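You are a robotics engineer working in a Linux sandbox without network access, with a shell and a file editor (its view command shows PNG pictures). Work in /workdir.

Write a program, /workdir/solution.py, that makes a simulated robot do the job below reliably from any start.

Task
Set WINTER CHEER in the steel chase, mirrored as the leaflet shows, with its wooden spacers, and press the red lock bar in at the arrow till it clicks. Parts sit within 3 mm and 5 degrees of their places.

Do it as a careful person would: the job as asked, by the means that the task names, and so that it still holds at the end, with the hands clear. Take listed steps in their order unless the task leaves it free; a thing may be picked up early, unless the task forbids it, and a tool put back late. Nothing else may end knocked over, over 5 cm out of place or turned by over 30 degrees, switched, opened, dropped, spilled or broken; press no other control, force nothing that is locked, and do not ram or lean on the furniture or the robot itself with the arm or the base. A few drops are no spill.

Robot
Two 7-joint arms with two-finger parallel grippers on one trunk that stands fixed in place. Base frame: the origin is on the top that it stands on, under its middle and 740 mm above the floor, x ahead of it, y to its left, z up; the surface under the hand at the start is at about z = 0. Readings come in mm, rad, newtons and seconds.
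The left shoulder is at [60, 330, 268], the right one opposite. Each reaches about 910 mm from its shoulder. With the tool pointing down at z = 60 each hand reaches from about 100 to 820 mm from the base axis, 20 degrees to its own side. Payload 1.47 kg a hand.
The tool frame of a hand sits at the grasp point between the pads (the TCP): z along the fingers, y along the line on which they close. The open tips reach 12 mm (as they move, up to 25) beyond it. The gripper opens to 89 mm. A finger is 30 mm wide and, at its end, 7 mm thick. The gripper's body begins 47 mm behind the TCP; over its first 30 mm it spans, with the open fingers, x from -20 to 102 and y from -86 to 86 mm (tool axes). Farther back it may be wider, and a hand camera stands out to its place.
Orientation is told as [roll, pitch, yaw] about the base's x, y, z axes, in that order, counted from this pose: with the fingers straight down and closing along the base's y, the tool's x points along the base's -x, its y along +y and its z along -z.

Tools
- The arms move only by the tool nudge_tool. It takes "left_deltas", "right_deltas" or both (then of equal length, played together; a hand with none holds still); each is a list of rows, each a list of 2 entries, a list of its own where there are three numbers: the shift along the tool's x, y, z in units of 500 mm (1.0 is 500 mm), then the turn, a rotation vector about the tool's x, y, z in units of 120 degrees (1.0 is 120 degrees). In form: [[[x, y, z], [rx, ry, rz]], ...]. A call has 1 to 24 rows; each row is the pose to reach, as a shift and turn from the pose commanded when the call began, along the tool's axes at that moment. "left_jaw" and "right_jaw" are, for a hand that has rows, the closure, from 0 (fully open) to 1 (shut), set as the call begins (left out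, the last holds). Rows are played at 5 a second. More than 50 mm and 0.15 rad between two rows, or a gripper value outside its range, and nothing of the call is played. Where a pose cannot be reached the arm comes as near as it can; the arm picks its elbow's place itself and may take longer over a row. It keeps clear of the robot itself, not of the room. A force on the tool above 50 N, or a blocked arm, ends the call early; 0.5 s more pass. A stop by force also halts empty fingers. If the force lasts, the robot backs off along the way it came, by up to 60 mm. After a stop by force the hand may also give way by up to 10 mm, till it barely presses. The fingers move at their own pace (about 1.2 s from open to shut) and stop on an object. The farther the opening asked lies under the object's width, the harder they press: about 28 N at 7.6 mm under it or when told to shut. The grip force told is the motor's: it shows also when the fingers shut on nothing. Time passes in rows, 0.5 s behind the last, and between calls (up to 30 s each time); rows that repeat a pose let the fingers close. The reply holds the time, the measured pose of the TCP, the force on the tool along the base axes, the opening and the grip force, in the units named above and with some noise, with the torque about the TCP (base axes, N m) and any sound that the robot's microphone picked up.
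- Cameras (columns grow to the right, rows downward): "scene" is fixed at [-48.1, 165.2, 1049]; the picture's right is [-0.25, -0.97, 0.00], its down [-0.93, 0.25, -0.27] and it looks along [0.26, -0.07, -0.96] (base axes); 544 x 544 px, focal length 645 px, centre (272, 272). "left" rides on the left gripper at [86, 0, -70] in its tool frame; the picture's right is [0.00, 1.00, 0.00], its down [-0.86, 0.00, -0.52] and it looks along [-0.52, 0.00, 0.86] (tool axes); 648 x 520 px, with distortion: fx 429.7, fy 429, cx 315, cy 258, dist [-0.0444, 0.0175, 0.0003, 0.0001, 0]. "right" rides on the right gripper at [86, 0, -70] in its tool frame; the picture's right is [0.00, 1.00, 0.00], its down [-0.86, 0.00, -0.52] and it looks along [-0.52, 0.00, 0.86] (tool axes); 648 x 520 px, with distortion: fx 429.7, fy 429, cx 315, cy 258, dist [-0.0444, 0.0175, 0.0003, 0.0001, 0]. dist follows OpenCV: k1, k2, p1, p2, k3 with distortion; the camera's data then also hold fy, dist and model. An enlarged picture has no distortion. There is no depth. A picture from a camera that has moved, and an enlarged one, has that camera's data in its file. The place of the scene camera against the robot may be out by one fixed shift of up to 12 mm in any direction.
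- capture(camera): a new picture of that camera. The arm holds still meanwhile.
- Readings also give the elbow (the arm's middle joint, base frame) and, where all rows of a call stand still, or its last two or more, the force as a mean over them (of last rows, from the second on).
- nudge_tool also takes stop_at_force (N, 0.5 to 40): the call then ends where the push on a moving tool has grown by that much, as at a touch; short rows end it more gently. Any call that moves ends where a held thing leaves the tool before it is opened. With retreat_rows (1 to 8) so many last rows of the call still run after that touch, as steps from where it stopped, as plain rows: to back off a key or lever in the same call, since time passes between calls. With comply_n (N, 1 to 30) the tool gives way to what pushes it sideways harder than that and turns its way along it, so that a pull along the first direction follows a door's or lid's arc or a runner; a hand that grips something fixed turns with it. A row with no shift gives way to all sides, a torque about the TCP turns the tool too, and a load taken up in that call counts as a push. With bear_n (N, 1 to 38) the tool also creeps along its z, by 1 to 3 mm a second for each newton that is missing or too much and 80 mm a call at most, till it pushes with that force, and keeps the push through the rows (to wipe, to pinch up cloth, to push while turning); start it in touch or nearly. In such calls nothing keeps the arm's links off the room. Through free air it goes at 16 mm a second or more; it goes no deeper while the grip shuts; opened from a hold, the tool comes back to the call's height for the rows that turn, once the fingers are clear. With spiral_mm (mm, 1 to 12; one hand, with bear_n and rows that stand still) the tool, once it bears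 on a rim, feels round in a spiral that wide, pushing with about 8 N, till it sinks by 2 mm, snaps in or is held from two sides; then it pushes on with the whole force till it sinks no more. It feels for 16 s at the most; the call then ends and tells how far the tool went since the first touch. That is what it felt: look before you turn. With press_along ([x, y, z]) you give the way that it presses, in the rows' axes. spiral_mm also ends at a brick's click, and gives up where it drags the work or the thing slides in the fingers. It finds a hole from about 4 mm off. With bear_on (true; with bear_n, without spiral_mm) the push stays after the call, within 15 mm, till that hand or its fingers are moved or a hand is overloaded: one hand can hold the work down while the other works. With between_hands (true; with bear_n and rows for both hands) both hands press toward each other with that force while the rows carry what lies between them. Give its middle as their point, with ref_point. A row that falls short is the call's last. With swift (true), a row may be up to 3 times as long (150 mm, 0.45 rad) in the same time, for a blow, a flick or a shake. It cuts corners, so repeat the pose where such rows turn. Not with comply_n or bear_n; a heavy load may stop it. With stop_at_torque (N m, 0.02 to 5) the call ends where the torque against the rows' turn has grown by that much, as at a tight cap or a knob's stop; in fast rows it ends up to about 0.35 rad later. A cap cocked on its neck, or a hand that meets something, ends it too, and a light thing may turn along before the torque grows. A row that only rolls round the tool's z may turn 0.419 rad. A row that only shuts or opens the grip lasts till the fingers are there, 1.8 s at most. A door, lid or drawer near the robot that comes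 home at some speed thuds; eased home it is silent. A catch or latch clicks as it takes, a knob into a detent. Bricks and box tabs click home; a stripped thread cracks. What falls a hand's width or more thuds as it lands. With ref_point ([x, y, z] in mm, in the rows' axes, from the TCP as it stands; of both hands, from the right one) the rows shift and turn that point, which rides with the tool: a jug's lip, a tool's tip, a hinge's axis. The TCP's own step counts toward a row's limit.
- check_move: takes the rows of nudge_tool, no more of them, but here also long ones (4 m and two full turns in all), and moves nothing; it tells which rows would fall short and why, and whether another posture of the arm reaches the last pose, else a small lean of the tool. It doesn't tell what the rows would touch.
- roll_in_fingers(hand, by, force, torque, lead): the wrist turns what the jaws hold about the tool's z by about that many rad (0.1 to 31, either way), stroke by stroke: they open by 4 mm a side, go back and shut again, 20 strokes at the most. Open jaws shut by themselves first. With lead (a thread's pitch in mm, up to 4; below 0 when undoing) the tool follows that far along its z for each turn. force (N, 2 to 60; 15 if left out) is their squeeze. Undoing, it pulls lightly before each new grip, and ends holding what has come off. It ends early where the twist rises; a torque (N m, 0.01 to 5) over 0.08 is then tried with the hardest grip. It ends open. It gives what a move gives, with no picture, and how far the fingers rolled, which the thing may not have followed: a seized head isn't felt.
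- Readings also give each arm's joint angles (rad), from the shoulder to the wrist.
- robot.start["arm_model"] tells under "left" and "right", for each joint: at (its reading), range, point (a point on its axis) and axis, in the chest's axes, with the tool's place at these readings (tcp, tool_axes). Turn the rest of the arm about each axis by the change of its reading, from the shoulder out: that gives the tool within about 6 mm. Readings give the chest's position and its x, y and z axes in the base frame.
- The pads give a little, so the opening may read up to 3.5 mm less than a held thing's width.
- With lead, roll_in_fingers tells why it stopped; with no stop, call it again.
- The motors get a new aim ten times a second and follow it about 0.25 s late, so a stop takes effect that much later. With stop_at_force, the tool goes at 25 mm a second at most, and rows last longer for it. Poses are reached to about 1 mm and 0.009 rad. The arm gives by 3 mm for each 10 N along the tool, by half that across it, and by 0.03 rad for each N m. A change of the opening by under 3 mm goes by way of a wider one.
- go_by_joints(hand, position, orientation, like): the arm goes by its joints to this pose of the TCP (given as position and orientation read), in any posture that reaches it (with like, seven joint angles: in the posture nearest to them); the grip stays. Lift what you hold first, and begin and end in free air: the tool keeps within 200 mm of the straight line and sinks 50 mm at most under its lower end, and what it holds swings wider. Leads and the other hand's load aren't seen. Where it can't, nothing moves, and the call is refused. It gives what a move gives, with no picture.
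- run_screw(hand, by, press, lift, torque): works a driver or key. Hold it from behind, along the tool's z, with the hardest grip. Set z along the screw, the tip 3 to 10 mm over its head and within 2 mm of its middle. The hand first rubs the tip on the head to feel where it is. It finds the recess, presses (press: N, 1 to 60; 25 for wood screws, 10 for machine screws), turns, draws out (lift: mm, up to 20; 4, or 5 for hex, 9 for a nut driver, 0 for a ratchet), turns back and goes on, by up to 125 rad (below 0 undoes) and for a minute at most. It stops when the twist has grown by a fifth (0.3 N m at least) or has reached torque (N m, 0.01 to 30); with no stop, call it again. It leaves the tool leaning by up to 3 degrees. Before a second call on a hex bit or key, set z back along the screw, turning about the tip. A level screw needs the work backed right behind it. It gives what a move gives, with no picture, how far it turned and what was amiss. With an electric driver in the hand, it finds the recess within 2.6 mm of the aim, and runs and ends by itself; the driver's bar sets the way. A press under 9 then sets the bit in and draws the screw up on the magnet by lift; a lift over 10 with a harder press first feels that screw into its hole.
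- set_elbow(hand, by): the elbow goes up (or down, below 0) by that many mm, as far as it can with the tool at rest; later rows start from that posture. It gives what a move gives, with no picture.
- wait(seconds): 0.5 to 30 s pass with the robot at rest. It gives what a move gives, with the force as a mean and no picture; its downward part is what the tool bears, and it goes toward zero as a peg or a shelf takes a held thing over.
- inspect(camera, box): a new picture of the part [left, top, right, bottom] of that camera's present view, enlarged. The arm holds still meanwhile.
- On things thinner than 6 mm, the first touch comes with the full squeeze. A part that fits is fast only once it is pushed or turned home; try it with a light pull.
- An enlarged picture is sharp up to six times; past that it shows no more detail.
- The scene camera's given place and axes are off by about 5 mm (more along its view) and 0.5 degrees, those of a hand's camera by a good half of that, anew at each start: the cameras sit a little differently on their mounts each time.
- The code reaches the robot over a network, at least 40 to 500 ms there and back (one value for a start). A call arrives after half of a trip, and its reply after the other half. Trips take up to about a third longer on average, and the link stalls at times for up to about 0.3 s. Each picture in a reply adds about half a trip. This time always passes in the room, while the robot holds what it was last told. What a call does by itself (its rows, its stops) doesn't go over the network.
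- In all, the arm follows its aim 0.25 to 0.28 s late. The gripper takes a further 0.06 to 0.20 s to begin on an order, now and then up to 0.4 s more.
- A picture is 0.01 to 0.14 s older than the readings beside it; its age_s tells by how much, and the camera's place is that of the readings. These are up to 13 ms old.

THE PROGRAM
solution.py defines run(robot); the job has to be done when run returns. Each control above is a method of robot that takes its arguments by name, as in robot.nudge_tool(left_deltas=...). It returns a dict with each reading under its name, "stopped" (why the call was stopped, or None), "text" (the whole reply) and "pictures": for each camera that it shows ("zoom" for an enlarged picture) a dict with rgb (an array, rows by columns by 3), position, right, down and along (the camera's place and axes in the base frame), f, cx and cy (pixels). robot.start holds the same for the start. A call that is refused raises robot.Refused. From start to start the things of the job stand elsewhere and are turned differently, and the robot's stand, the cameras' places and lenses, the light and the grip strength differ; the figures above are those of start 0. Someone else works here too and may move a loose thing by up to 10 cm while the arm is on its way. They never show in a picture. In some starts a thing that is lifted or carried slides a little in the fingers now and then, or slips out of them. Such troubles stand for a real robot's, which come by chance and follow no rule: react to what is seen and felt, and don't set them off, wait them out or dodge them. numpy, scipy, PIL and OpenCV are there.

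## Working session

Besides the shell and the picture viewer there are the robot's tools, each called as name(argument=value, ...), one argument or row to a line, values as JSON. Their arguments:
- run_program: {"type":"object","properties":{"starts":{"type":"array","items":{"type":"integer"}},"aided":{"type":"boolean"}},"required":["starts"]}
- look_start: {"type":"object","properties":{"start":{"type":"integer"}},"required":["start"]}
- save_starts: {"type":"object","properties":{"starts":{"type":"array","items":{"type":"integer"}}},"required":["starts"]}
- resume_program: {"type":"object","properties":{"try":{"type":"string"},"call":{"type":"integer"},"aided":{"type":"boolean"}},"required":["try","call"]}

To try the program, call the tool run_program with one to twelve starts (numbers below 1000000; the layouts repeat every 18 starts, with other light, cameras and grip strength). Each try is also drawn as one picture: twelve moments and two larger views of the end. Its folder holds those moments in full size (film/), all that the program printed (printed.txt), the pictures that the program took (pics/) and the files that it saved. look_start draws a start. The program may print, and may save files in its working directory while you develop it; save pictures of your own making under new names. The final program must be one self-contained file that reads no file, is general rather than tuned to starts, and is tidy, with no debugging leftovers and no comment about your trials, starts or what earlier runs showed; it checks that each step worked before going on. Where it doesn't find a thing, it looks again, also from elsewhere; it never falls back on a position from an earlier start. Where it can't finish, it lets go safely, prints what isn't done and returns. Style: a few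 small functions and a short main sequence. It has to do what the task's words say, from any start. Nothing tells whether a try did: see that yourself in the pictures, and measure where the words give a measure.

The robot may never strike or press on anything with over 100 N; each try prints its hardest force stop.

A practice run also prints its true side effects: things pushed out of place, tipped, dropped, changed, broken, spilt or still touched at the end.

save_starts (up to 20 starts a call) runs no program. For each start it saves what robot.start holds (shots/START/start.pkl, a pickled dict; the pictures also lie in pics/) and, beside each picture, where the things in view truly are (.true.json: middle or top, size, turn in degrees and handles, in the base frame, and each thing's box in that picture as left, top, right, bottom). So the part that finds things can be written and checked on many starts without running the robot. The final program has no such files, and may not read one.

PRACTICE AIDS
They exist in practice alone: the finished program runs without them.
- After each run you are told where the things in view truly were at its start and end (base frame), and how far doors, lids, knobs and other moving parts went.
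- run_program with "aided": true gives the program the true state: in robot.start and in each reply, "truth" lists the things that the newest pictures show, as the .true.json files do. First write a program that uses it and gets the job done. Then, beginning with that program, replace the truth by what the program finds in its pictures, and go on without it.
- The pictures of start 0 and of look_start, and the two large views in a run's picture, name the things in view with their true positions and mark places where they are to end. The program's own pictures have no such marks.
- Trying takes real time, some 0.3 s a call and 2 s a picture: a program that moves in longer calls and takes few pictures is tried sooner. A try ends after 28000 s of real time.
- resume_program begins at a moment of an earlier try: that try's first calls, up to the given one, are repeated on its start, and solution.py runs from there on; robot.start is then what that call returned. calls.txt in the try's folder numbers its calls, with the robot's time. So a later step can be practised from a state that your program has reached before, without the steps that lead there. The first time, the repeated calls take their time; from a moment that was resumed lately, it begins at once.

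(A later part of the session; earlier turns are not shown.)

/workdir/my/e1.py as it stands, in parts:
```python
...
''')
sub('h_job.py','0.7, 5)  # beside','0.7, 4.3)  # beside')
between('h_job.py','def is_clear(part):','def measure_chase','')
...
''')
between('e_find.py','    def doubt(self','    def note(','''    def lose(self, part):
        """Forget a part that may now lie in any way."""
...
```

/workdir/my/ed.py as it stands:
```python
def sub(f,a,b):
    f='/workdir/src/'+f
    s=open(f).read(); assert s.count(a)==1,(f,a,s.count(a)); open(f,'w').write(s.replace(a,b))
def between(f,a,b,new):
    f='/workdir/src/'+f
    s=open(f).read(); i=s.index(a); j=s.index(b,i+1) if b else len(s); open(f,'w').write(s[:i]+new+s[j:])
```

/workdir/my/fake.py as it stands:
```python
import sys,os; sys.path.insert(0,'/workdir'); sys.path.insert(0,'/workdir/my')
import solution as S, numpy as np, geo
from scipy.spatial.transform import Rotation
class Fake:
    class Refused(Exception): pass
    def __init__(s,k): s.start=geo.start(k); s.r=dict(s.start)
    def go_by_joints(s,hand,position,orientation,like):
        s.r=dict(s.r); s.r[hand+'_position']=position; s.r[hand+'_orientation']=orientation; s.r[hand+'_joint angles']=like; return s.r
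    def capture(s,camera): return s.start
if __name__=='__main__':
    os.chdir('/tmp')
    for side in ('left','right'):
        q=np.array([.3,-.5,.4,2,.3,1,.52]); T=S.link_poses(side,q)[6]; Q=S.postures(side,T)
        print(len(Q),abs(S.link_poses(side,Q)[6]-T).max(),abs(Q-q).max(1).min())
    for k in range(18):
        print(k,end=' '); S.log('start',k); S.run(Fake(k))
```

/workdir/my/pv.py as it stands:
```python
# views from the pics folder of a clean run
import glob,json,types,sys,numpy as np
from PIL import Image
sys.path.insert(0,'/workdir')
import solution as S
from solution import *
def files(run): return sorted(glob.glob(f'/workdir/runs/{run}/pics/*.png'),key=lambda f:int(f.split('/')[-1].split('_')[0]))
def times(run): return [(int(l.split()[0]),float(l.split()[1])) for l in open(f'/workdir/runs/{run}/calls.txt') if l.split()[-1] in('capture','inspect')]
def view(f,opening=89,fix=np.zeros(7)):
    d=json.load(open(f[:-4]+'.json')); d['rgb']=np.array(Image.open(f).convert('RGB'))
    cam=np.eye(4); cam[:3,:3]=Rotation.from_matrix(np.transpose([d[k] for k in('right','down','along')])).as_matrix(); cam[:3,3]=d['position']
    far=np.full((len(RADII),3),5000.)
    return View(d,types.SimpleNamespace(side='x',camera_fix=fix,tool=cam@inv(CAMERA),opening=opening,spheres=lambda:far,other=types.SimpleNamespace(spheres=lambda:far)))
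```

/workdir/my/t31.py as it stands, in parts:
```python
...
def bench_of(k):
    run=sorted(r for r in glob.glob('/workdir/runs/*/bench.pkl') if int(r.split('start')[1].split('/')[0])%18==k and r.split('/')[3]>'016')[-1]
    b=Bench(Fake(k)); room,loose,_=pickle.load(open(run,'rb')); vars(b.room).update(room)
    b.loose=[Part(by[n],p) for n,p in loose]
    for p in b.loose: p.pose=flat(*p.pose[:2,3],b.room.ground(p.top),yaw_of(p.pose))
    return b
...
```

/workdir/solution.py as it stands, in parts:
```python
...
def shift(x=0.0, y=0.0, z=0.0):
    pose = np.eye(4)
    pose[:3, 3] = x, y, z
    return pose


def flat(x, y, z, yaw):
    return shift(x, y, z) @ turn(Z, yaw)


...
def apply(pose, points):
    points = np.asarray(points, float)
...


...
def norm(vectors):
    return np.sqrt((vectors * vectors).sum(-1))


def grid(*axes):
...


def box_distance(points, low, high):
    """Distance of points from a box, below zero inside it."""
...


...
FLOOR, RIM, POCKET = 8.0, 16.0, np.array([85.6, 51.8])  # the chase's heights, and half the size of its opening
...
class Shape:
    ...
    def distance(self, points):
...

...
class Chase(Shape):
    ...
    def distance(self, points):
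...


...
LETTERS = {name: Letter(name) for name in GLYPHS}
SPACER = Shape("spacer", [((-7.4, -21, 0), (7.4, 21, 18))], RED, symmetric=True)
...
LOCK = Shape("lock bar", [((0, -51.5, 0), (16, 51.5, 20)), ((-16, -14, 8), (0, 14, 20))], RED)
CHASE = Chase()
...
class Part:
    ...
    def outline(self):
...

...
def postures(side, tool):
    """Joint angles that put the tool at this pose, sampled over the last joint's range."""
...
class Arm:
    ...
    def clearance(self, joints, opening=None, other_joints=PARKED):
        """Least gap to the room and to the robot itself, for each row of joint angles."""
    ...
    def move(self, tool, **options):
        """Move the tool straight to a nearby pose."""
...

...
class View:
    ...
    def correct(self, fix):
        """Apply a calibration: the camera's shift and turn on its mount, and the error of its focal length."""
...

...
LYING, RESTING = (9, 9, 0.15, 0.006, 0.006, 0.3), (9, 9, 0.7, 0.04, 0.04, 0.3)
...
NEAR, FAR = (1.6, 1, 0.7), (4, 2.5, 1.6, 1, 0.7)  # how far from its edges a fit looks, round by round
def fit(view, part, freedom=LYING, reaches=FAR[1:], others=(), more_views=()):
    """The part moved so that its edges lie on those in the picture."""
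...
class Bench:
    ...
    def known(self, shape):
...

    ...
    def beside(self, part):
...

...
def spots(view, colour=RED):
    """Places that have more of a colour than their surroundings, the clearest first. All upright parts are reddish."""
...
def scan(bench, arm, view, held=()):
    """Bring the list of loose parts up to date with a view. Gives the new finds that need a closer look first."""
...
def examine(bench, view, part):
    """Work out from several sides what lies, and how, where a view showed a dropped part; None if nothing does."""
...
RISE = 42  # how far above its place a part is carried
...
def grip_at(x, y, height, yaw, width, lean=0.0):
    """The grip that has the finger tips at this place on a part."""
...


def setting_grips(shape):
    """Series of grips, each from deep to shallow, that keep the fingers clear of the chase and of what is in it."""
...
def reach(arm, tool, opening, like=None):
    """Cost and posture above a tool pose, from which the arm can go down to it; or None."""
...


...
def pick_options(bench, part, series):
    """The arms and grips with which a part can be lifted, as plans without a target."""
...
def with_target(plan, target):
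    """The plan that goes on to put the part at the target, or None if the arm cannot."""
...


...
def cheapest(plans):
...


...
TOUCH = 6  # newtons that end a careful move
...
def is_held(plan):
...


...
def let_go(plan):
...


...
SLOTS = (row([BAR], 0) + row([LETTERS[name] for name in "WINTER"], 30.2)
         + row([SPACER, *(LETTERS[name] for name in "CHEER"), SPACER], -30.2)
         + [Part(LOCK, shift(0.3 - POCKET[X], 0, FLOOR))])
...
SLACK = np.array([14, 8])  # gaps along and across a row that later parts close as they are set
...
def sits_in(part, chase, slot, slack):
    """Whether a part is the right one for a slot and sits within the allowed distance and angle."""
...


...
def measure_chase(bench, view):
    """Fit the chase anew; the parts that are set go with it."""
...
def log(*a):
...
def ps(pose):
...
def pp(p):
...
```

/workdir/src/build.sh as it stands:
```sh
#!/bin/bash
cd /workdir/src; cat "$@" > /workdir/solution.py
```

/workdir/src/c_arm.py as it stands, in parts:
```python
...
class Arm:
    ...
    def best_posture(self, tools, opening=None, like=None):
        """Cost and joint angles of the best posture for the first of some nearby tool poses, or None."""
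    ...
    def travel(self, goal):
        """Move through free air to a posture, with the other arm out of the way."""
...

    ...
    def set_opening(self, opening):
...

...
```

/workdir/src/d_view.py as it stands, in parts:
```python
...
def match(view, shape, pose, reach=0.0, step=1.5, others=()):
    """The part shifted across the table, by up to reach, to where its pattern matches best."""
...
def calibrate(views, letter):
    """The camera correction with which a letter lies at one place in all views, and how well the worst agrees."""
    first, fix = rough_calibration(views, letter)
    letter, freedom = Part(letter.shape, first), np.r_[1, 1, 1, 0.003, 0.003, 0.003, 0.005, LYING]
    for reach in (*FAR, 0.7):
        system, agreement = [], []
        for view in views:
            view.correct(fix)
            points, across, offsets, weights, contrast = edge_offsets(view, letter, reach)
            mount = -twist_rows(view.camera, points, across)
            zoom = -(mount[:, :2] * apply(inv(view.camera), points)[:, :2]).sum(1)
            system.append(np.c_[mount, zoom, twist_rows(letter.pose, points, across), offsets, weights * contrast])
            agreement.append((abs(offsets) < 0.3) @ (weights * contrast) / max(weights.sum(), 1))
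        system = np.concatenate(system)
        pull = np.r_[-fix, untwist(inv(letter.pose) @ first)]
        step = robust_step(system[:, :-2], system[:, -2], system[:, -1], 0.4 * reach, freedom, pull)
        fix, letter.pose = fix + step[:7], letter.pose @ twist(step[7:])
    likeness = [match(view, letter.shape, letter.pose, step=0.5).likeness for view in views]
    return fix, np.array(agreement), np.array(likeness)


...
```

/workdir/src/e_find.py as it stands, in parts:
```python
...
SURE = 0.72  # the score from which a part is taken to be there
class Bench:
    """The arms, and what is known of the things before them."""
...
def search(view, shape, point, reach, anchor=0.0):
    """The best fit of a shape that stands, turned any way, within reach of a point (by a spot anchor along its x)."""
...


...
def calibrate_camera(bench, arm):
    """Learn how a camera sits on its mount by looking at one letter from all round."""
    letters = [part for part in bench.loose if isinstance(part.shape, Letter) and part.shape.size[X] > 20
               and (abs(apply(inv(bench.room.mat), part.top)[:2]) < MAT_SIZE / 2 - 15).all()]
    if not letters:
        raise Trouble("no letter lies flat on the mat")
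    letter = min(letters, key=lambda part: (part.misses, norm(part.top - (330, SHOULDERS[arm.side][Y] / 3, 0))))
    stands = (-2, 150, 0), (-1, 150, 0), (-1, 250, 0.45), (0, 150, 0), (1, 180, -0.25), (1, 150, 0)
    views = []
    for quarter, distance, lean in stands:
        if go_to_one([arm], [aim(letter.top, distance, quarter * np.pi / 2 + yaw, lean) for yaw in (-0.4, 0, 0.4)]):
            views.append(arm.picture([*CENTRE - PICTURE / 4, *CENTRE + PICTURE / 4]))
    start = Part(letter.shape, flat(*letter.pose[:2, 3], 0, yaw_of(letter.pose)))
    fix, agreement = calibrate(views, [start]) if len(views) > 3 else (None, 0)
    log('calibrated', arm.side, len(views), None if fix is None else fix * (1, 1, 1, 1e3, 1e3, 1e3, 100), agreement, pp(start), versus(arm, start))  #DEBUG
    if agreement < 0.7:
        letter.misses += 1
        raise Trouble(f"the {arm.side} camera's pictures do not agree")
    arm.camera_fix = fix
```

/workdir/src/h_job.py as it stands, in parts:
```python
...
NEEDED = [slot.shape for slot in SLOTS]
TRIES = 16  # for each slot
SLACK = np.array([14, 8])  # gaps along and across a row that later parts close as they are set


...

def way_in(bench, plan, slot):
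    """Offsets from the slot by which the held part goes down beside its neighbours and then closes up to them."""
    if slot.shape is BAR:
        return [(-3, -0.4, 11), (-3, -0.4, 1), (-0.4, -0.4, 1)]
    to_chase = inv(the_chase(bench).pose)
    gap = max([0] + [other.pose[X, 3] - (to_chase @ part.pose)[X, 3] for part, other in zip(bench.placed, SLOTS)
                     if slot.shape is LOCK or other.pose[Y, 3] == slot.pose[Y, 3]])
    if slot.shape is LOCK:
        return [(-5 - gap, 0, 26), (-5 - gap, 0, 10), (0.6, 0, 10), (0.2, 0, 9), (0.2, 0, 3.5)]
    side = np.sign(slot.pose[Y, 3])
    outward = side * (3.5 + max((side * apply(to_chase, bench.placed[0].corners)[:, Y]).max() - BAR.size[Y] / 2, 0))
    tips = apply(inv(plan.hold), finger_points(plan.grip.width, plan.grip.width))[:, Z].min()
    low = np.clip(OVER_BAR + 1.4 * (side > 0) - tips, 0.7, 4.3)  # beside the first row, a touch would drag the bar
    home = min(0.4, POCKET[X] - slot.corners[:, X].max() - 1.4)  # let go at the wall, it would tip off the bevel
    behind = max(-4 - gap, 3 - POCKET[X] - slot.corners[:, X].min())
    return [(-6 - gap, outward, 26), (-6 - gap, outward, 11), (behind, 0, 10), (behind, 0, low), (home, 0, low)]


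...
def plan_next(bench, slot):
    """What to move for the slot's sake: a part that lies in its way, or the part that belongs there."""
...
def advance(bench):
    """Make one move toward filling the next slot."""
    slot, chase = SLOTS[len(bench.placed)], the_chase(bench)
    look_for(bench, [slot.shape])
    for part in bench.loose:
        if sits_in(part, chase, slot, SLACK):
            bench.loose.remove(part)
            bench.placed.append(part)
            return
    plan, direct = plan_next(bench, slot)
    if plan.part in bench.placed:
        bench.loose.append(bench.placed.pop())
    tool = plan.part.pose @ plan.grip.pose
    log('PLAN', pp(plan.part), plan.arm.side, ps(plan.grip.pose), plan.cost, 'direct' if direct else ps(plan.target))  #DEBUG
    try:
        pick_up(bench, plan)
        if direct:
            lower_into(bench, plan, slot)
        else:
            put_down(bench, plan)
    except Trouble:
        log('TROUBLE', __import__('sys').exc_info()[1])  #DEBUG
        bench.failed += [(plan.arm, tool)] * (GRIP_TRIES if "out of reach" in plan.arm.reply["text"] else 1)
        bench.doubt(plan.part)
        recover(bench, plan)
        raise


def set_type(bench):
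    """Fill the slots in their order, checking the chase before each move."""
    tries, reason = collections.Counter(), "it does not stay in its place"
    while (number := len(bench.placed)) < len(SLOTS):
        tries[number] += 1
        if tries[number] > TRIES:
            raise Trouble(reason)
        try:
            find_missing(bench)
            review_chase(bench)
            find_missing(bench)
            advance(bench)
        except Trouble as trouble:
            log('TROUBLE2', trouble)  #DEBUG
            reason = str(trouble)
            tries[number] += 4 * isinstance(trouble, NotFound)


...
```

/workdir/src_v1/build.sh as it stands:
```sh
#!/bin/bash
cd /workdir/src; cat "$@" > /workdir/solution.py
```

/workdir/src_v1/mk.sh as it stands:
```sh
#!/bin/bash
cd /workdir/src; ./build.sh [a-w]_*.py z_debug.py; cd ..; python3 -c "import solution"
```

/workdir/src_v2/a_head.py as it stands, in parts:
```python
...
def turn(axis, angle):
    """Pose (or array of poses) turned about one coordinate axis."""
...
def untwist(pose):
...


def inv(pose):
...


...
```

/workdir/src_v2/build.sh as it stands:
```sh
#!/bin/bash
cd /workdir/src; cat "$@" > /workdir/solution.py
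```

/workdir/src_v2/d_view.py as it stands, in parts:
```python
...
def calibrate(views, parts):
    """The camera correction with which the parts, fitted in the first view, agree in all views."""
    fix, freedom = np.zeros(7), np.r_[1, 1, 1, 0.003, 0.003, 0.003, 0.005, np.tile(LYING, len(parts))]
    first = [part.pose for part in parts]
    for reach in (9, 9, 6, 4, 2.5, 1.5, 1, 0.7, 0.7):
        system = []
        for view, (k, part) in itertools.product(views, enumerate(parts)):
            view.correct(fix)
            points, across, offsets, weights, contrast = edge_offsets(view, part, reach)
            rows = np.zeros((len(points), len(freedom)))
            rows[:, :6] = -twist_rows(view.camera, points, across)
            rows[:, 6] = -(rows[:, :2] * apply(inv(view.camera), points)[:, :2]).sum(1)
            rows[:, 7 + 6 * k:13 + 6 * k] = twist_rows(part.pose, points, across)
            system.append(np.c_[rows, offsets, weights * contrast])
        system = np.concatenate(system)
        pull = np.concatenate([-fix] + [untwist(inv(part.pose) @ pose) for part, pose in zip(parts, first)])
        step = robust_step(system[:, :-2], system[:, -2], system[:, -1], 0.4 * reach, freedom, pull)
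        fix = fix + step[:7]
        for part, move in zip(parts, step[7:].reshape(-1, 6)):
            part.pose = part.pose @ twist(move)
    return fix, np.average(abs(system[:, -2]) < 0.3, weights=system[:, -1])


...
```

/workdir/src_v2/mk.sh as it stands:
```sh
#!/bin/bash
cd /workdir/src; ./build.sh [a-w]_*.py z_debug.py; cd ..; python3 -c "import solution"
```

```bash
cd /workdir/my; python3 - <<'E'
from ed import *
D='d_view.py'
sub(D,"system, agreement = [], []","system = []")
sub(D,"            agreement.append((abs(offsets) < 0.3) @ (weights * contrast) / max(weights.sum(), 1))\n","")
sub(D,'''    likeness = [match(view, letter.shape, letter.pose, step=0.5).likeness for view in views]
    return fix, np.array(agreement), np.array(likeness)
''','''    return fix, min(match(view, letter.shape, letter.pose, step=0.5).likeness for view in views)
''')
sub('e_find.py','calibrate(views, [start])','calibrate(views, start)')
sub('e_find.py','if agreement < 0.7:','if agreement < SURE:')
E
../src/mk.sh; OMP_NUM_THREADS=1 python3 t42.py; cat > t43.py <<'E'
from t31 import *
import solution as S
S.log=lambda *a:None
b=bench_of(17)
ch=flat(201,-16,0,np.radians(-69))
for s in SLOTS[10:]:
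    for g,*_ in setting_grips(s.shape):
        tool=ch@s.pose@g.pose
        for a in b.arms:
            o=[]
            for t in (shift(z=RISE)@tool,tool):
                Q=postures(a.side,t); o.append((len(Q),round(float(a.clearance(Q,g.width+8).max())) if len(Q) else None))
            print(s.shape.name,a.side,ps(tool),o,bool(reach(a,tool,g.width+8)))
E
python3 t43.py
```

```text
[-1.64 -5.03 -0.53  2.09  2.3  -2.88  0.32] 0.9216946131324275
[ -8.43  -0.56   1.42  -0.83 -12.54  -0.15   0.63] 5.107260567507352e-10
[ 2.24  1.21 -0.89 -0.69  2.11  1.81  0.15] 0.939974939061049
86 [[ 0.56  0.01 -0.  ]
 [ 0.88  0.01  0.88]
 [ 0.92  0.04  0.95]
 [ 0.96  0.09  0.97]
 [ 0.96 20.62  0.97]]
024_start110 [ 0.56 14.4  -0.  ]
026_start142 [ 0.66 20.62 -0.  ]
E left (173.1 -27.6 45.2 / 180.0 0.0 111.0) [(29, 45), (29, 35)] True
E right (173.1 -27.6 45.2 / 180.0 0.0 111.0) [(41, 45), (43, 35)] True
E left (173.1 -27.6 45.2 / -180.0 0.0 -69.0) [(43, 45), (41, 35)] True
E right (173.1 -27.6 45.2 / -180.0 0.0 -69.0) [(33, 45), (30, 35)] True
E left (164.9 -6.3 45.2 / 180.0 0.0 111.0) [(26, 34), (29, 21)] True
E right (164.9 -6.3 45.2 / 180.0 0.0 111.0) [(41, 34), (44, 21)] True
E left (164.9 -6.3 45.2 / -180.0 0.0 -69.0) [(42, 34), (46, 21)] True
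E right (164.9 -6.3 45.2 / -180.0 0.0 -69.0) [(30, 34), (30, 21)] True
R left (156.8 15.0 45.2 / 180.0 0.0 111.0) [(22, 28), (29, 13)] True
R right (156.8 15.0 45.2 / 180.0 0.0 111.0) [(41, 28), (46, 13)] True
R left (156.8 15.0 45.2 / -180.0 0.0 -69.0) [(40, 28), (44, 13)] True
R right (156.8 15.0 45.2 / -180.0 0.0 -69.0) [(27, 28), (29, 13)] True
spacer left (147.3 39.6 44.1 / 180.0 0.0 111.0) [(23, 22), (25, 4)] False
spacer right (147.3 39.6 44.1 / 180.0 0.0 111.0) [(44, 22), (41, 4)] False
spacer left (147.3 39.6 44.1 / -180.0 0.0 -69.0) [(39, 22), (42, 4)] False
spacer right (147.3 39.6 44.1 / -180.0 0.0 -69.0) [(26, 22), (23, 4)] False
lock bar left (164.5 79.0 43.0 / 180.0 0.0 111.0) [(23, 45), (27, 37)] True
lock bar right (164.5 79.0 43.0 / 180.0 0.0 111.0) [(40, 45), (36, 37)] True
lock bar left (164.5 79.0 43.0 / -180.0 0.0 -69.0) [(42, 45), (44, 37)] True
lock bar right (164.5 79.0 43.0 / -180.0 0.0 -69.0) [(25, 45), (20, 37)] True
```

```bash
cd /workdir/src; cat > x_probe.py <<'E'


def run(robot):
    bench = Bench(robot)
    arm = bench.arms[1]
    for y in (39.6, 0):
      for yaw in (111, 90):
        tool = flat(200, y, 120, np.radians(yaw)) @ turn(X, np.pi)
        arm.travel(arm.best_posture([tool], 50)[1])
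        arm.set_opening(49)
        goals = [shift(z=-40) @ tool] + [shift(-40 - 3 * k, 0, -76) @ tool for k in range(20)]
        rows = [(np.reshape(untwist(inv(arm.commanded) @ g), (2, 3)) / [[500], [np.radians(120)]]).tolist() for g in goals]
        r = robot.check_move(right_deltas=rows)
        print(y, yaw, [(k + 1, round(g[0, 3]), round(arm.clearance(postures('right', g), 50).max())) for k, g in enumerate(goals)][1:14:2], r['text'][:260])
E
./build.sh [a-w]_*.py z_debug.py x_probe.py; tail -4 ../runs/027_start143/calls.txt
```

```text
655 1139.8 s nudge_tool
656 1140.2 s capture
657 1144.3 s go_by_joints
658 1147.0 s go_by_joints
```

resume_program(
  try="027_start143",
  call=2,
)

```text
start 143: the program ran to its end; ended at 24 s after 11 calls; force stops 0; side effects: none; picture: runs/028_start143/film.png
truly, at the start (base frame, mm): steel chase middle [250.0, -5.0, 8.0], turned -79.0 degrees; letter w block middle [87.0, -204.0, 10.0], turned 10.0 degrees; letter i block middle [422.0, 81.0, 12.0], turned 57.0 degrees; letter n block middle [290.0, -300.0, 11.0], turned 66.0 degrees; letter t block middle [429.0, -240.0, 12.0], turned -176.0 degrees; letter e block middle [340.0, 250.0, 12.0], turned 96.0 degrees; letter r block middle [372.0, -173.0, 12.0], turned 62.0 degrees; spacing block middle [405.0, 272.0, 9.0], turned -123.0 degrees; letter c block middle [148.0, 175.0, 10.0], turned 19.0 degrees; letter h block middle [273.0, 153.0, 12.0], turned 139.0 degrees; letter e block middle [115.0, 244.0, 10.0], turned -50.0 degrees; letter e block middle [88.0, -133.0, 10.0], turned -179.0 degrees; letter r block middle [62.0, 119.0, 10.0], turned -120.0 degrees; spacing block middle [304.0, -150.0, 9.0], turned 64.0 degrees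; spacing bar middle [369.0, 59.0, 8.0], turned 87.0 degrees; lock bar middle [402.0, 348.0, 10.0], turned -101.0 degrees
truly, at the end (base frame, mm): steel chase middle [250.0, -5.0, 8.0], turned -79.0 degrees; letter w block middle [87.0, -204.0, 10.0], turned 10.0 degrees; letter i block middle [422.0, 81.0, 12.0], turned 57.0 degrees; letter n block middle [290.0, -300.0, 11.0], turned 66.0 degrees; letter t block middle [429.0, -240.0, 12.0], turned -176.0 degrees; letter e block middle [340.0, 250.0, 12.0], turned 96.0 degrees; letter r block middle [372.0, -173.0, 12.0], turned 62.0 degrees; spacing block middle [405.0, 272.0, 9.0], turned -123.0 degrees; letter c block middle [148.0, 175.0, 10.0], turned 19.0 degrees; letter h block middle [273.0, 153.0, 12.0], turned 139.0 degrees; letter e block middle [115.0, 244.0, 10.0], turned -50.0 degrees; letter e block middle [88.0, -133.0, 10.0], turned -179.0 degrees; letter r block middle [62.0, 119.0, 10.0], turned -120.0 degrees; spacing block middle [304.0, -150.0, 9.0], turned 64.0 degrees; spacing bar middle [369.0, 59.0, 8.0], turned 87.0 degrees; lock bar middle [402.0, 348.0, 10.0], turned -101.0 degrees
39.6 111 [(2, 160, 16), (4, 154, 10), (6, 148, 4), (8, 142, -2), (10, 136, -8), (12, 130, -14), (14, 124, -20)] every row is in reach
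39.6 90 [(2, 160, 16), (4, 154, 10), (6, 148, 6), (8, 142, 2), (10, 136, 0), (12, 130, 0), (14, 124, -2)] every row is in reach
0 111 [(2, 160, 16), (4, 154, 10), (6, 148, 4), (8, 142, -2), (10, 136, -8), (12, 130, -14), (14, 124, -18)] every row is in reach
0 90 [(2, 160, 12), (4, 154, 6), (6, 148, 0), (8, 142, -6), (10, 136, -12), (12, 130, -18), (14, 124, -24)] every row is in reach
```

```bash
cd /workdir/my; python3 - <<'E'
from ed import *
H='h_job.py'
sub(H,'''def way_in(bench, plan, slot):''','''def within_reach(bench, pose):
    """Whether the hands get to all open slots of the chase if it has this pose."""
    for slot in SLOTS[len(bench.placed):]:
        entry = pose @ slot.pose @ shift(-6, 6 * np.sign(slot.pose[Y, 3]), -FLOOR)
        if not any(reach(arm, entry @ grip.pose, grip.width + 8)
                   for arm in bench.arms for grip, *_ in setting_grips(slot.shape)):
            return False
    return True


def plan_slide(bench, chase):
    """The shortest free way to draw the chase, by its rim, to where the hands get to its slots; or None."""
    width = CHASE.size[X] / 2 - POCKET[X]
    grips = [[grip_at(x, y, FLOOR + 2, yaw + bool(x) * np.pi / 2, width)] for yaw in (0, np.pi)
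             for x, y in (POCKET + width / 2) * [(1, 0), (-1, 0), (0, 1), (0, -1)]]
    options = list(pick_options(bench, chase, grips))
    obstacles = [bench.room] + [part for part in bench.loose if part is not chase]
    for length, angle in grid(range(20, 121, 10), np.radians(range(0, 360, 20))):
        way = np.linspace(0, length * turn(Z, angle)[:3, X], int(length / 10) + 1)
        swept = np.concatenate([chase.outline + step for step in way[1:]])
        ends = [shift(*step) @ chase.pose for step in way[-2:]]
        ahead = [plan for plan in options if way[1] @ (chase.pose @ plan.grip.pose - chase.pose)[:3, 3] > 0]
        if all(thing.distance(swept).min() > 8 for thing in obstacles) and all(within_reach(bench, end) for end in ends):
            if plan := cheapest(with_target(plan, ends[1]) for plan in ahead):
                return plan
    return None


def slide_chase(plan):
    """Draw the chase to its target, with the leading side raised so that it passes the mat's edge."""
    arm, chase, raised = plan.arm, plan.part, shift(z=3.5)
    start, end = chase.pose @ plan.grip.pose, plan.target @ plan.grip.pose
    log('SLIDE', arm.side, ps(chase.pose), ps(plan.target), ps(plan.grip.pose))  #DEBUG
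    arm.set_opening(plan.opening)
    arm.travel(plan.joints)
    if arm.move(start, row_length=3, stop_at_force=TOUCH):
        arm.set_opening(plan.grip.width - 10)
    if is_held(plan):
        arm.move(raised @ start, rest=2)
        arm.move(raised @ end, row_length=3, stop_at_force=3 * TOUCH)
        arm.move(inv(raised) @ arm.commanded)
        chase.pose = shift(*(arm.tool - start)[:2, 3]) @ chase.pose
    let_go(plan)


def way_in(bench, plan, slot):''')
sub(H,'''    plan, direct = plan_next(bench, slot)
''','''    if not within_reach(bench, chase.pose) and (plan := plan_slide(bench, chase)):
        return slide_chase(plan)
    plan, direct = plan_next(bench, slot)
''')
sub(H,'''TRIES = 16  # for each slot
''','''TRIES = 16  # for each slot
PATIENCE = 5400  # seconds for the whole job
''')
sub(H,'''        if tries[number] > TRIES:''','''        if tries[number] > TRIES or max(arm.reply["clock"] for arm in bench.arms) > PATIENCE:''')
E
../src/mk.sh; cat > t44.py <<'E'
from t31 import *
import solution as S
from multiprocessing import Pool
S.log=lambda *a:None
def one(k):
    b=bench_of(k); ch=b.known(CHASE)[0]; p0=ch.pose; t=time.time(); out=[k,within_reach(b,p0),round(time.time()-t,1)]
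    rng=np.random.default_rng(k); n=0
    for i in range(3000):
        a=rng.uniform(0,6.283); d=rng.uniform(30,100)
        ch.pose=shift(d*np.cos(a),d*np.sin(a))@p0@turn(Z,rng.uniform(-.35,.35))
        if any(min(p.distance(ch.outline).min(),box_distance(apply(inv(ch.pose),p.middle)[:2],(-100,-67),(100,67)))<3 for p in b.beside(ch)) or b.room.distance(ch.outline).min()<3 or norm(ch.outline[:,:2]).min()<60: continue
        n+=1
        if not within_reach(b,ch.pose):
            t=time.time(); pl=plan_slide(b,ch); out.append(f"[{ch.pose[:2,3].round()} {(pl.target-ch.pose)[:2,3].round() if pl else None} {time.time()-t:.0f}s]")
        if n>=12: break
    return *out,n
for r in Pool(2).imap(one,range(18)): print(*r,flush=True)
E
time OMP_NUM_THREADS=1 python3 t44.py
```

```text
0 True 0.1 12
1 True 0.1 12
2 True 0.1 12
3 True 0.1 12
4 True 0.1 12
5 True 0.1 12
6 True 0.1 12
7 True 0.1 12
8 True 0.1 12
9 True 0.1 12
10 True 0.1 [[191.   1.] [20.  0.] 0s] [[183.  -7.] [28. 10.] 1s] 12
11 True 0.1 12
12 True 0.1 12
13 True 0.2 [[216. -47.] [20.  0.] 1s] [[163. -46.] [80.  0.] 17s] [[ 139. -139.] [-15. -13.] 2s] [[ 154. -104.] [ -9. -49.] 8s] [[ 154. -132.] [20.  0.] 0s] [[ 129. -112.] [ 31. -26.] 5s] [[144. -96.] [-10. -59.] 10s] [[ 162. -104.] [ -9. -49.] 8s] [[163. -54.] [ 54. -45.] 16s] 12
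14 True 0.1 [[ 231. -242.] [ 5. 30.] 2s] [[ 151. -198.] [47. 17.] 6s] [[ 175. -227.] [66. 24.] 11s] [[ 179. -164.] [20.  0.] 0s] [[ 230. -256.] [ 9. 49.] 4s] [[ 226. -204.] [19.  7.] 0s] [[ 220. -205.] [20.  0.] 0s] [[ 187. -255.] [40. 69.] 8s] 12
15 True 0.2 [[170. -92.] [20.  0.] 1s] [[192. -41.] [20.  0.] 1s] [[162. -54.] [ 10. -17.] 1s] [[157. -74.] [40.  0.] 4s] [[142. -80.] [66. 24.] 5s] 12
16 True 0.1 [[197. -66.] [30.  0.] 1s] [[232. -34.] [ 15. -13.] 2s] [[234. -55.] [20.  0.] 1s] [[224. -27.] [ 15. -26.] 3s] [[194. -64.] [56. 21.] 5s] [[186. -42.] [ 47. -17.] 5s] [[190. -61.] [40.  0.] 4s] [[183. -53.] [50.  0.] 4s] 12
17 True 0.1 [[186.  28.] [20.  0.] 0s] [[184.  12.] [20.  0.] 1s] [[202.  -9.] [20.  0.] 1s] [[177.   6.] [28. 10.] 2s] [[163.   2.] [40.  0.] 2s] [[189. -23.] [20.  0.] 0s] [[186. -48.] [38. 32.] 3s] [[185.  35.] [20.  0.] 0s] 12
real	1m32.613s
user	2m56.454s
sys	0m0.401s
```

```bash
cd /workdir/my; cat > t45.py <<'E'
from pv import *
from t31 import bench_of
import solution as S
S.log=print
run='027_start148'; F=files(run); T=times(run); F=F[len(F)-len(T):]
K=np.array((1,1,1,1e3,1e3,1e3,100))
fl=np.array([-1.64,-5.03,-0.53,2.09,2.3,-2.88,0.32])/K; fr=np.array([2.24,1.21,-0.89,-0.69,2.11,1.81,0.15])/K
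V=lambda i,side=None:view(F[i],fix=fr if (side or F[i]).endswith('right.png') else fl)
b=bench_of(4); ch=Part(CHASE,flat(312,-9,0,-np.pi/2)); b.loose=[ch,Part(LOCK,flat(441,14,0,np.pi))]; b.placed=[Part(s.shape,ch.pose@s.pose) for s in SLOTS[:13]]
for i in (187,194,213,230): measure_chase(b,V(i))
b.dropped={SPACER,LETTERS['E']}
arm=types.SimpleNamespace(picture=lambda box:V(231,'left'))
g=scan(b,arm,V(230)); print([pp(p) for p in g])
for idx in ((232,233,234,235),(236,237,238,239),(240,241,242,243)):
    S.views_round=lambda bench,part:(V(i) for i in idx)
    p=S.examine(b,V(230),g[0]); print(p and (ps(inv(ch.pose@SLOTS[13].pose)@p.pose),sits_in(p,ch,SLOTS[13],SLACK)))
E
python3 t45.py
```

```text
chase chase(310.5 -11.3 0.5 / 0.1 0.3 -90.1) 0.92 0.92; change (2.3 -1.5 0.5 / 0.1 0.3 -0.1) 
chase chase(310.3 -11.1 0.5 / -0.1 0.3 -90.0) 0.93 0.89; change (-0.2 -0.1 0.0 / -0.3 -0.0 0.0) 
chase chase(311.5 -8.3 0.3 / 0.0 0.1 -90.1) 0.90 0.89; change (-2.8 1.2 -0.2 / 0.1 -0.1 -0.1) 
chase chase(310.1 -11.2 0.0 / 0.0 0.3 -90.0) 0.90 0.91; change (2.9 -1.4 -0.3 / -0.0 0.2 0.1) 
[]Traceback (most recent call last):
  File "/workdir/my/t45.py", line 16, in <module>
    p=S.examine(b,V(230),g[0]); print(p and (ps(inv(ch.pose@SLOTS[13].pose)@p.pose),sits_in(p,ch,SLOTS[13],SLACK)))
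                         ~^^^
IndexError: list index out of range
```

```bash
cd /workdir; python3 - <<'E'
import glob,re,numpy as np
np.set_printoptions(precision=1,suppress=True)
for d in sorted(glob.glob('runs/02[3-6]*')):
    side=None; P={'left':[],'right':[]}; near=[]; sup=[]
    for l in open(d+'/log.txt'):
        w=l.split()
        if w[1:2] in(['leg'],['nudge']): side=w[2]
        m=re.search(r'^\d+ chase chase\((.*?) /',l)
        if m: P[side].append(np.array(m[1].split(),float))
        m=re.search(r'chase near .* ([\d.]+); \((.*?) /',l)
        if m: near.append(np.array(m[2].split(),float)); sup.append(float(m[1]))
    if P['left'] and P['right']: print(d[-3:],np.median(P['left'],0)-np.median(P['right'],0),abs(np.array(near)).max(0),min(sup),end=' | ')
E
```

```text
100 [-0.3  0.1  0. ] [0.4 0.5 0.2] 0.83 | 101 [-0.1 -0.2 -0.8] [0.7 0.5 0.9] 0.8 | 102 [ 0.  -0.1 -0.1] [0.8 0.7 1.1] 0.78 | 103 [0.1 0.1 0.6] [1.  0.3 0.7] 0.79 | 104 [ 0.1  0.1 -0.4] [0.6 1.  0.9] 0.8 | 105 [ 0.1  0.  -0.4] [0.6 0.7 0.4] 0.77 | 106 [-0.2  0.1 -0.5] [0.8 0.6 0.8] 0.82 | 107 [-0.3  0.3  0. ] [0.3 0.7 0.4] 0.81 | 108 [ 0.   0.  -0.6] [0.6 0.6 0.6] 0.83 | 109 [0.1 0.1 0. ] [0.9 0.8 0.4] 0.79 | 110 [ 0.1  0.1 -0.2] [0.7 0.7 0.6] 0.79 | 111 [ 0.  -0.1 -0.2] [0.6 1.  0.5] 0.79 | 112 [0.  0.1 0.2] [0.5 0.7 0.4] 0.83 | 113 [ 0.1  0.2 -0.1] [0.5 0.6 0.5] 0.87 | 114 [-0.2  0.1 -0.1] [0.9 0.6 0.4] 0.81 | 115 [ 0.4 -0.3  0.1] [0.9 1.1 0.8] 0.8 | 116 [-0.3  0.1  0.3] [0.3 0.7 0.4] 0.79 | 117 [0.1 0.1 0.1] [0.4 0.9 0.6] 0.83 | 119 [0.1 0.1 0.3] [0.7 0.7 0.7] 0.83 | 121 [-0.1 -0.3  0.4] [0.8 0.5 0.7] 0.81 | 118 [ 0.  -0.1 -0.5] [0.4 0.5 0.5] 0.84 | 122 [ 0.   0.2 -0.5] [1.1 0.9 0.7] 0.81 | 123 [ 0.   0.1 -1. ] [0.4 0.4 0.7] 0.79 | 124 [-0.2  0.  -0.8] [0.7 0.6 0.7] 0.74 | 125 [0.  0.3 0.1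] [0.6 0.5 0.5] 0.77 | 126 [ 0.2 -0.1 -0.7] [1.  1.1 1. ] 0.73 | 127 [-0.1  0.  -0.1] [0.7 0.4 0.5] 0.76 | 128 [-0.2  0.  -0.1] [0.4 0.5 0.6] 0.78 | 129 [-0.1  0.2 -0.1] [0.9 0.6 0.7] 0.85 | 130 [-0.1  0.1 -0.1] [0.6 0.5 0.5] 0.86 | 131 [ 0.   0.  -0.3] [0.7 0.7 0.5] 0.83 | 132 [ 0.2  0.  -0.3] [0.5 0.4 0.5] 0.86 | 133 [-0.1  0.2  0.3] [0.6 0.3 0.4] 0.79 | 134 [-0.1  0.1  0.1] [0.5 0.6 0.5] 0.84 | 135 [0.1 0.3 0.3] [0.6 1.1 0.7] 0.8 | 136 [ 0.1  0.1 -0.1] [0.9 0.8 0.4] 0.81 | 137 [-0.1  0.  -0.1] [0.9 0.6 0.3] 0.79 | 138 [0.  0.2 0.2] [0.3 0.5 0.4] 0.86 | 139 [-0.   0.1  0.7] [1.  1.  0.9] 0.86 | 140 [ 0.  -0.2 -0.4] [0.8 0.6 0.5] 0.83 | 141 [ 0.1  0.2 -0.4] [0.5 0.5 0.5] 0.79 | 142 [-0.1  0.  -0.7] [0.6 0.6 0.6] 0.8 | 
```

```bash
cd /workdir/my; cat > t45.py <<'E'
from pv import *
from t31 import bench_of
import solution as S
S.log=print
run='027_start148'; F=files(run); T=times(run); F=F[len(F)-len(T):]
K=np.array((1,1,1,1e3,1e3,1e3,100))
fl=np.array([-1.64,-5.03,-0.53,2.09,2.3,-2.88,0.32])/K; fr=np.array([2.24,1.21,-0.89,-0.69,2.11,1.81,0.15])/K
def V(i,side=None):
    r=(side or F[i]).endswith('right.png'); v=view(F[i]); v.tool=shift(*((0,0,0) if r else (1.3,2.7,0)))@v.tool; v.correct(fr if r else fl); return v
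b=bench_of(4); ch=Part(CHASE,flat(312,-9,0,-np.pi/2)); b.loose=[ch,Part(LOCK,flat(441,14,0,np.pi))]; b.placed=[Part(s.shape,ch.pose@s.pose) for s in SLOTS[:13]]
for i in (213,230): measure_chase(b,V(i))
b.dropped={SPACER,LETTERS['E']}
v=V(230); sp=spots(v); print([(apply(inv(ch.pose),s).round(),round(min(p.distance(s) for p in b.beside(None)),1)) for s in sp[:8]], SLOTS[13].pose[:3,3])
g=Part(SPACER,ch.pose@SLOTS[13].pose@shift(1,1))
for idx in ((232,233,234,235),(236,237,238,239),(240,241,242,243)):
    S.views_round=lambda bench,part:(V(i) for i in idx)
    p=S.examine(b,V(230),g); print(p and (ps(inv(ch.pose@SLOTS[13].pose)@p.pose),sits_in(p,ch,SLOTS[13],SLACK)))
for i in (230,213,232,233,234,235): print(pp(fit(V(i),g,LYING,NEAR,b.beside(None))))
E
python3 t45.py
```

```text
chase chase(311.5 -8.3 0.3 / 0.0 0.1 -90.1) 0.90 0.90; change (-0.7 -0.5 0.3 / 0.0 0.1 -0.1) 
chase chase(311.4 -8.5 0.1 / 0.0 0.3 -90.0) 0.93 0.91; change (0.2 -0.1 -0.3 / -0.0 0.2 0.1) 
[(array([-60., 115.,  19.]), np.float64(-1.0)), (array([-29., 115.,  19.]), np.float64(-1.0)), (array([  7., 114.,  19.]), np.float64(-0.4)), (array([-95.,  -1.,  18.]), np.float64(2.4)), (array([ 82., -41.,  19.]), np.float64(-3.5)), (array([-62.,  -1.,  19.]), np.float64(-4.4)), (array([-61., -44.,  19.]), np.float64(7.5)), (array([81., -0., 19.]), np.float64(-3.6))] [-61.4 -30.2   8. ]
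examined 4 spacer(281.4 52.6 8.1 / 0.7 0.4 -90.1) 0.69 0.72; spacer*[18. 42. 15.](281.3 51.1 11.1 / 0.7 1.1 -90.2) 0.69 0.72; 
('(0.3 0.2 -0.3 / 0.6 0.1 -0.1)', np.True_)
examined 4 spacer*[18. 42. 15.](281.1 50.6 11.4 / 0.0 -1.3 -89.9) 0.84 0.84; spacer(281.0 52.3 8.1 / -0.0 -0.7 -89.7) 0.69 0.90; 
('(2.2 -0.2 3.0 / 0.0 -1.7 0.1)', False)
examined 4 spacer(280.9 52.4 8.1 / -0.8 -0.7 -89.8) 0.92 0.69; spacer*[18. 42. 15.](281.2 49.9 11.9 / -0.3 -4.1 -89.7) 0.90 0.69; 
('(0.5 -0.3 -0.3 / -0.9 -1.0 0.2)', np.True_)
spacer(281.4 52.5 8.4 / 0.0 0.4 -89.4) 0.93 0.81;
spacer(281.9 53.5 8.4 / -0.1 0.3 -91.1) 0.95 0.96;
spacer(281.1 52.2 8.4 / 0.1 0.3 -89.9) 0.96 0.94;
spacer(281.1 52.5 8.4 / -0.0 0.3 -89.7) 0.95 1.00;
spacer(281.5 52.5 8.4 / 0.2 0.3 -89.3) 0.91 0.94;
spacer(281.1 53.1 8.4 / 0.2 0.2 -89.7) 0.04 0.91;
```

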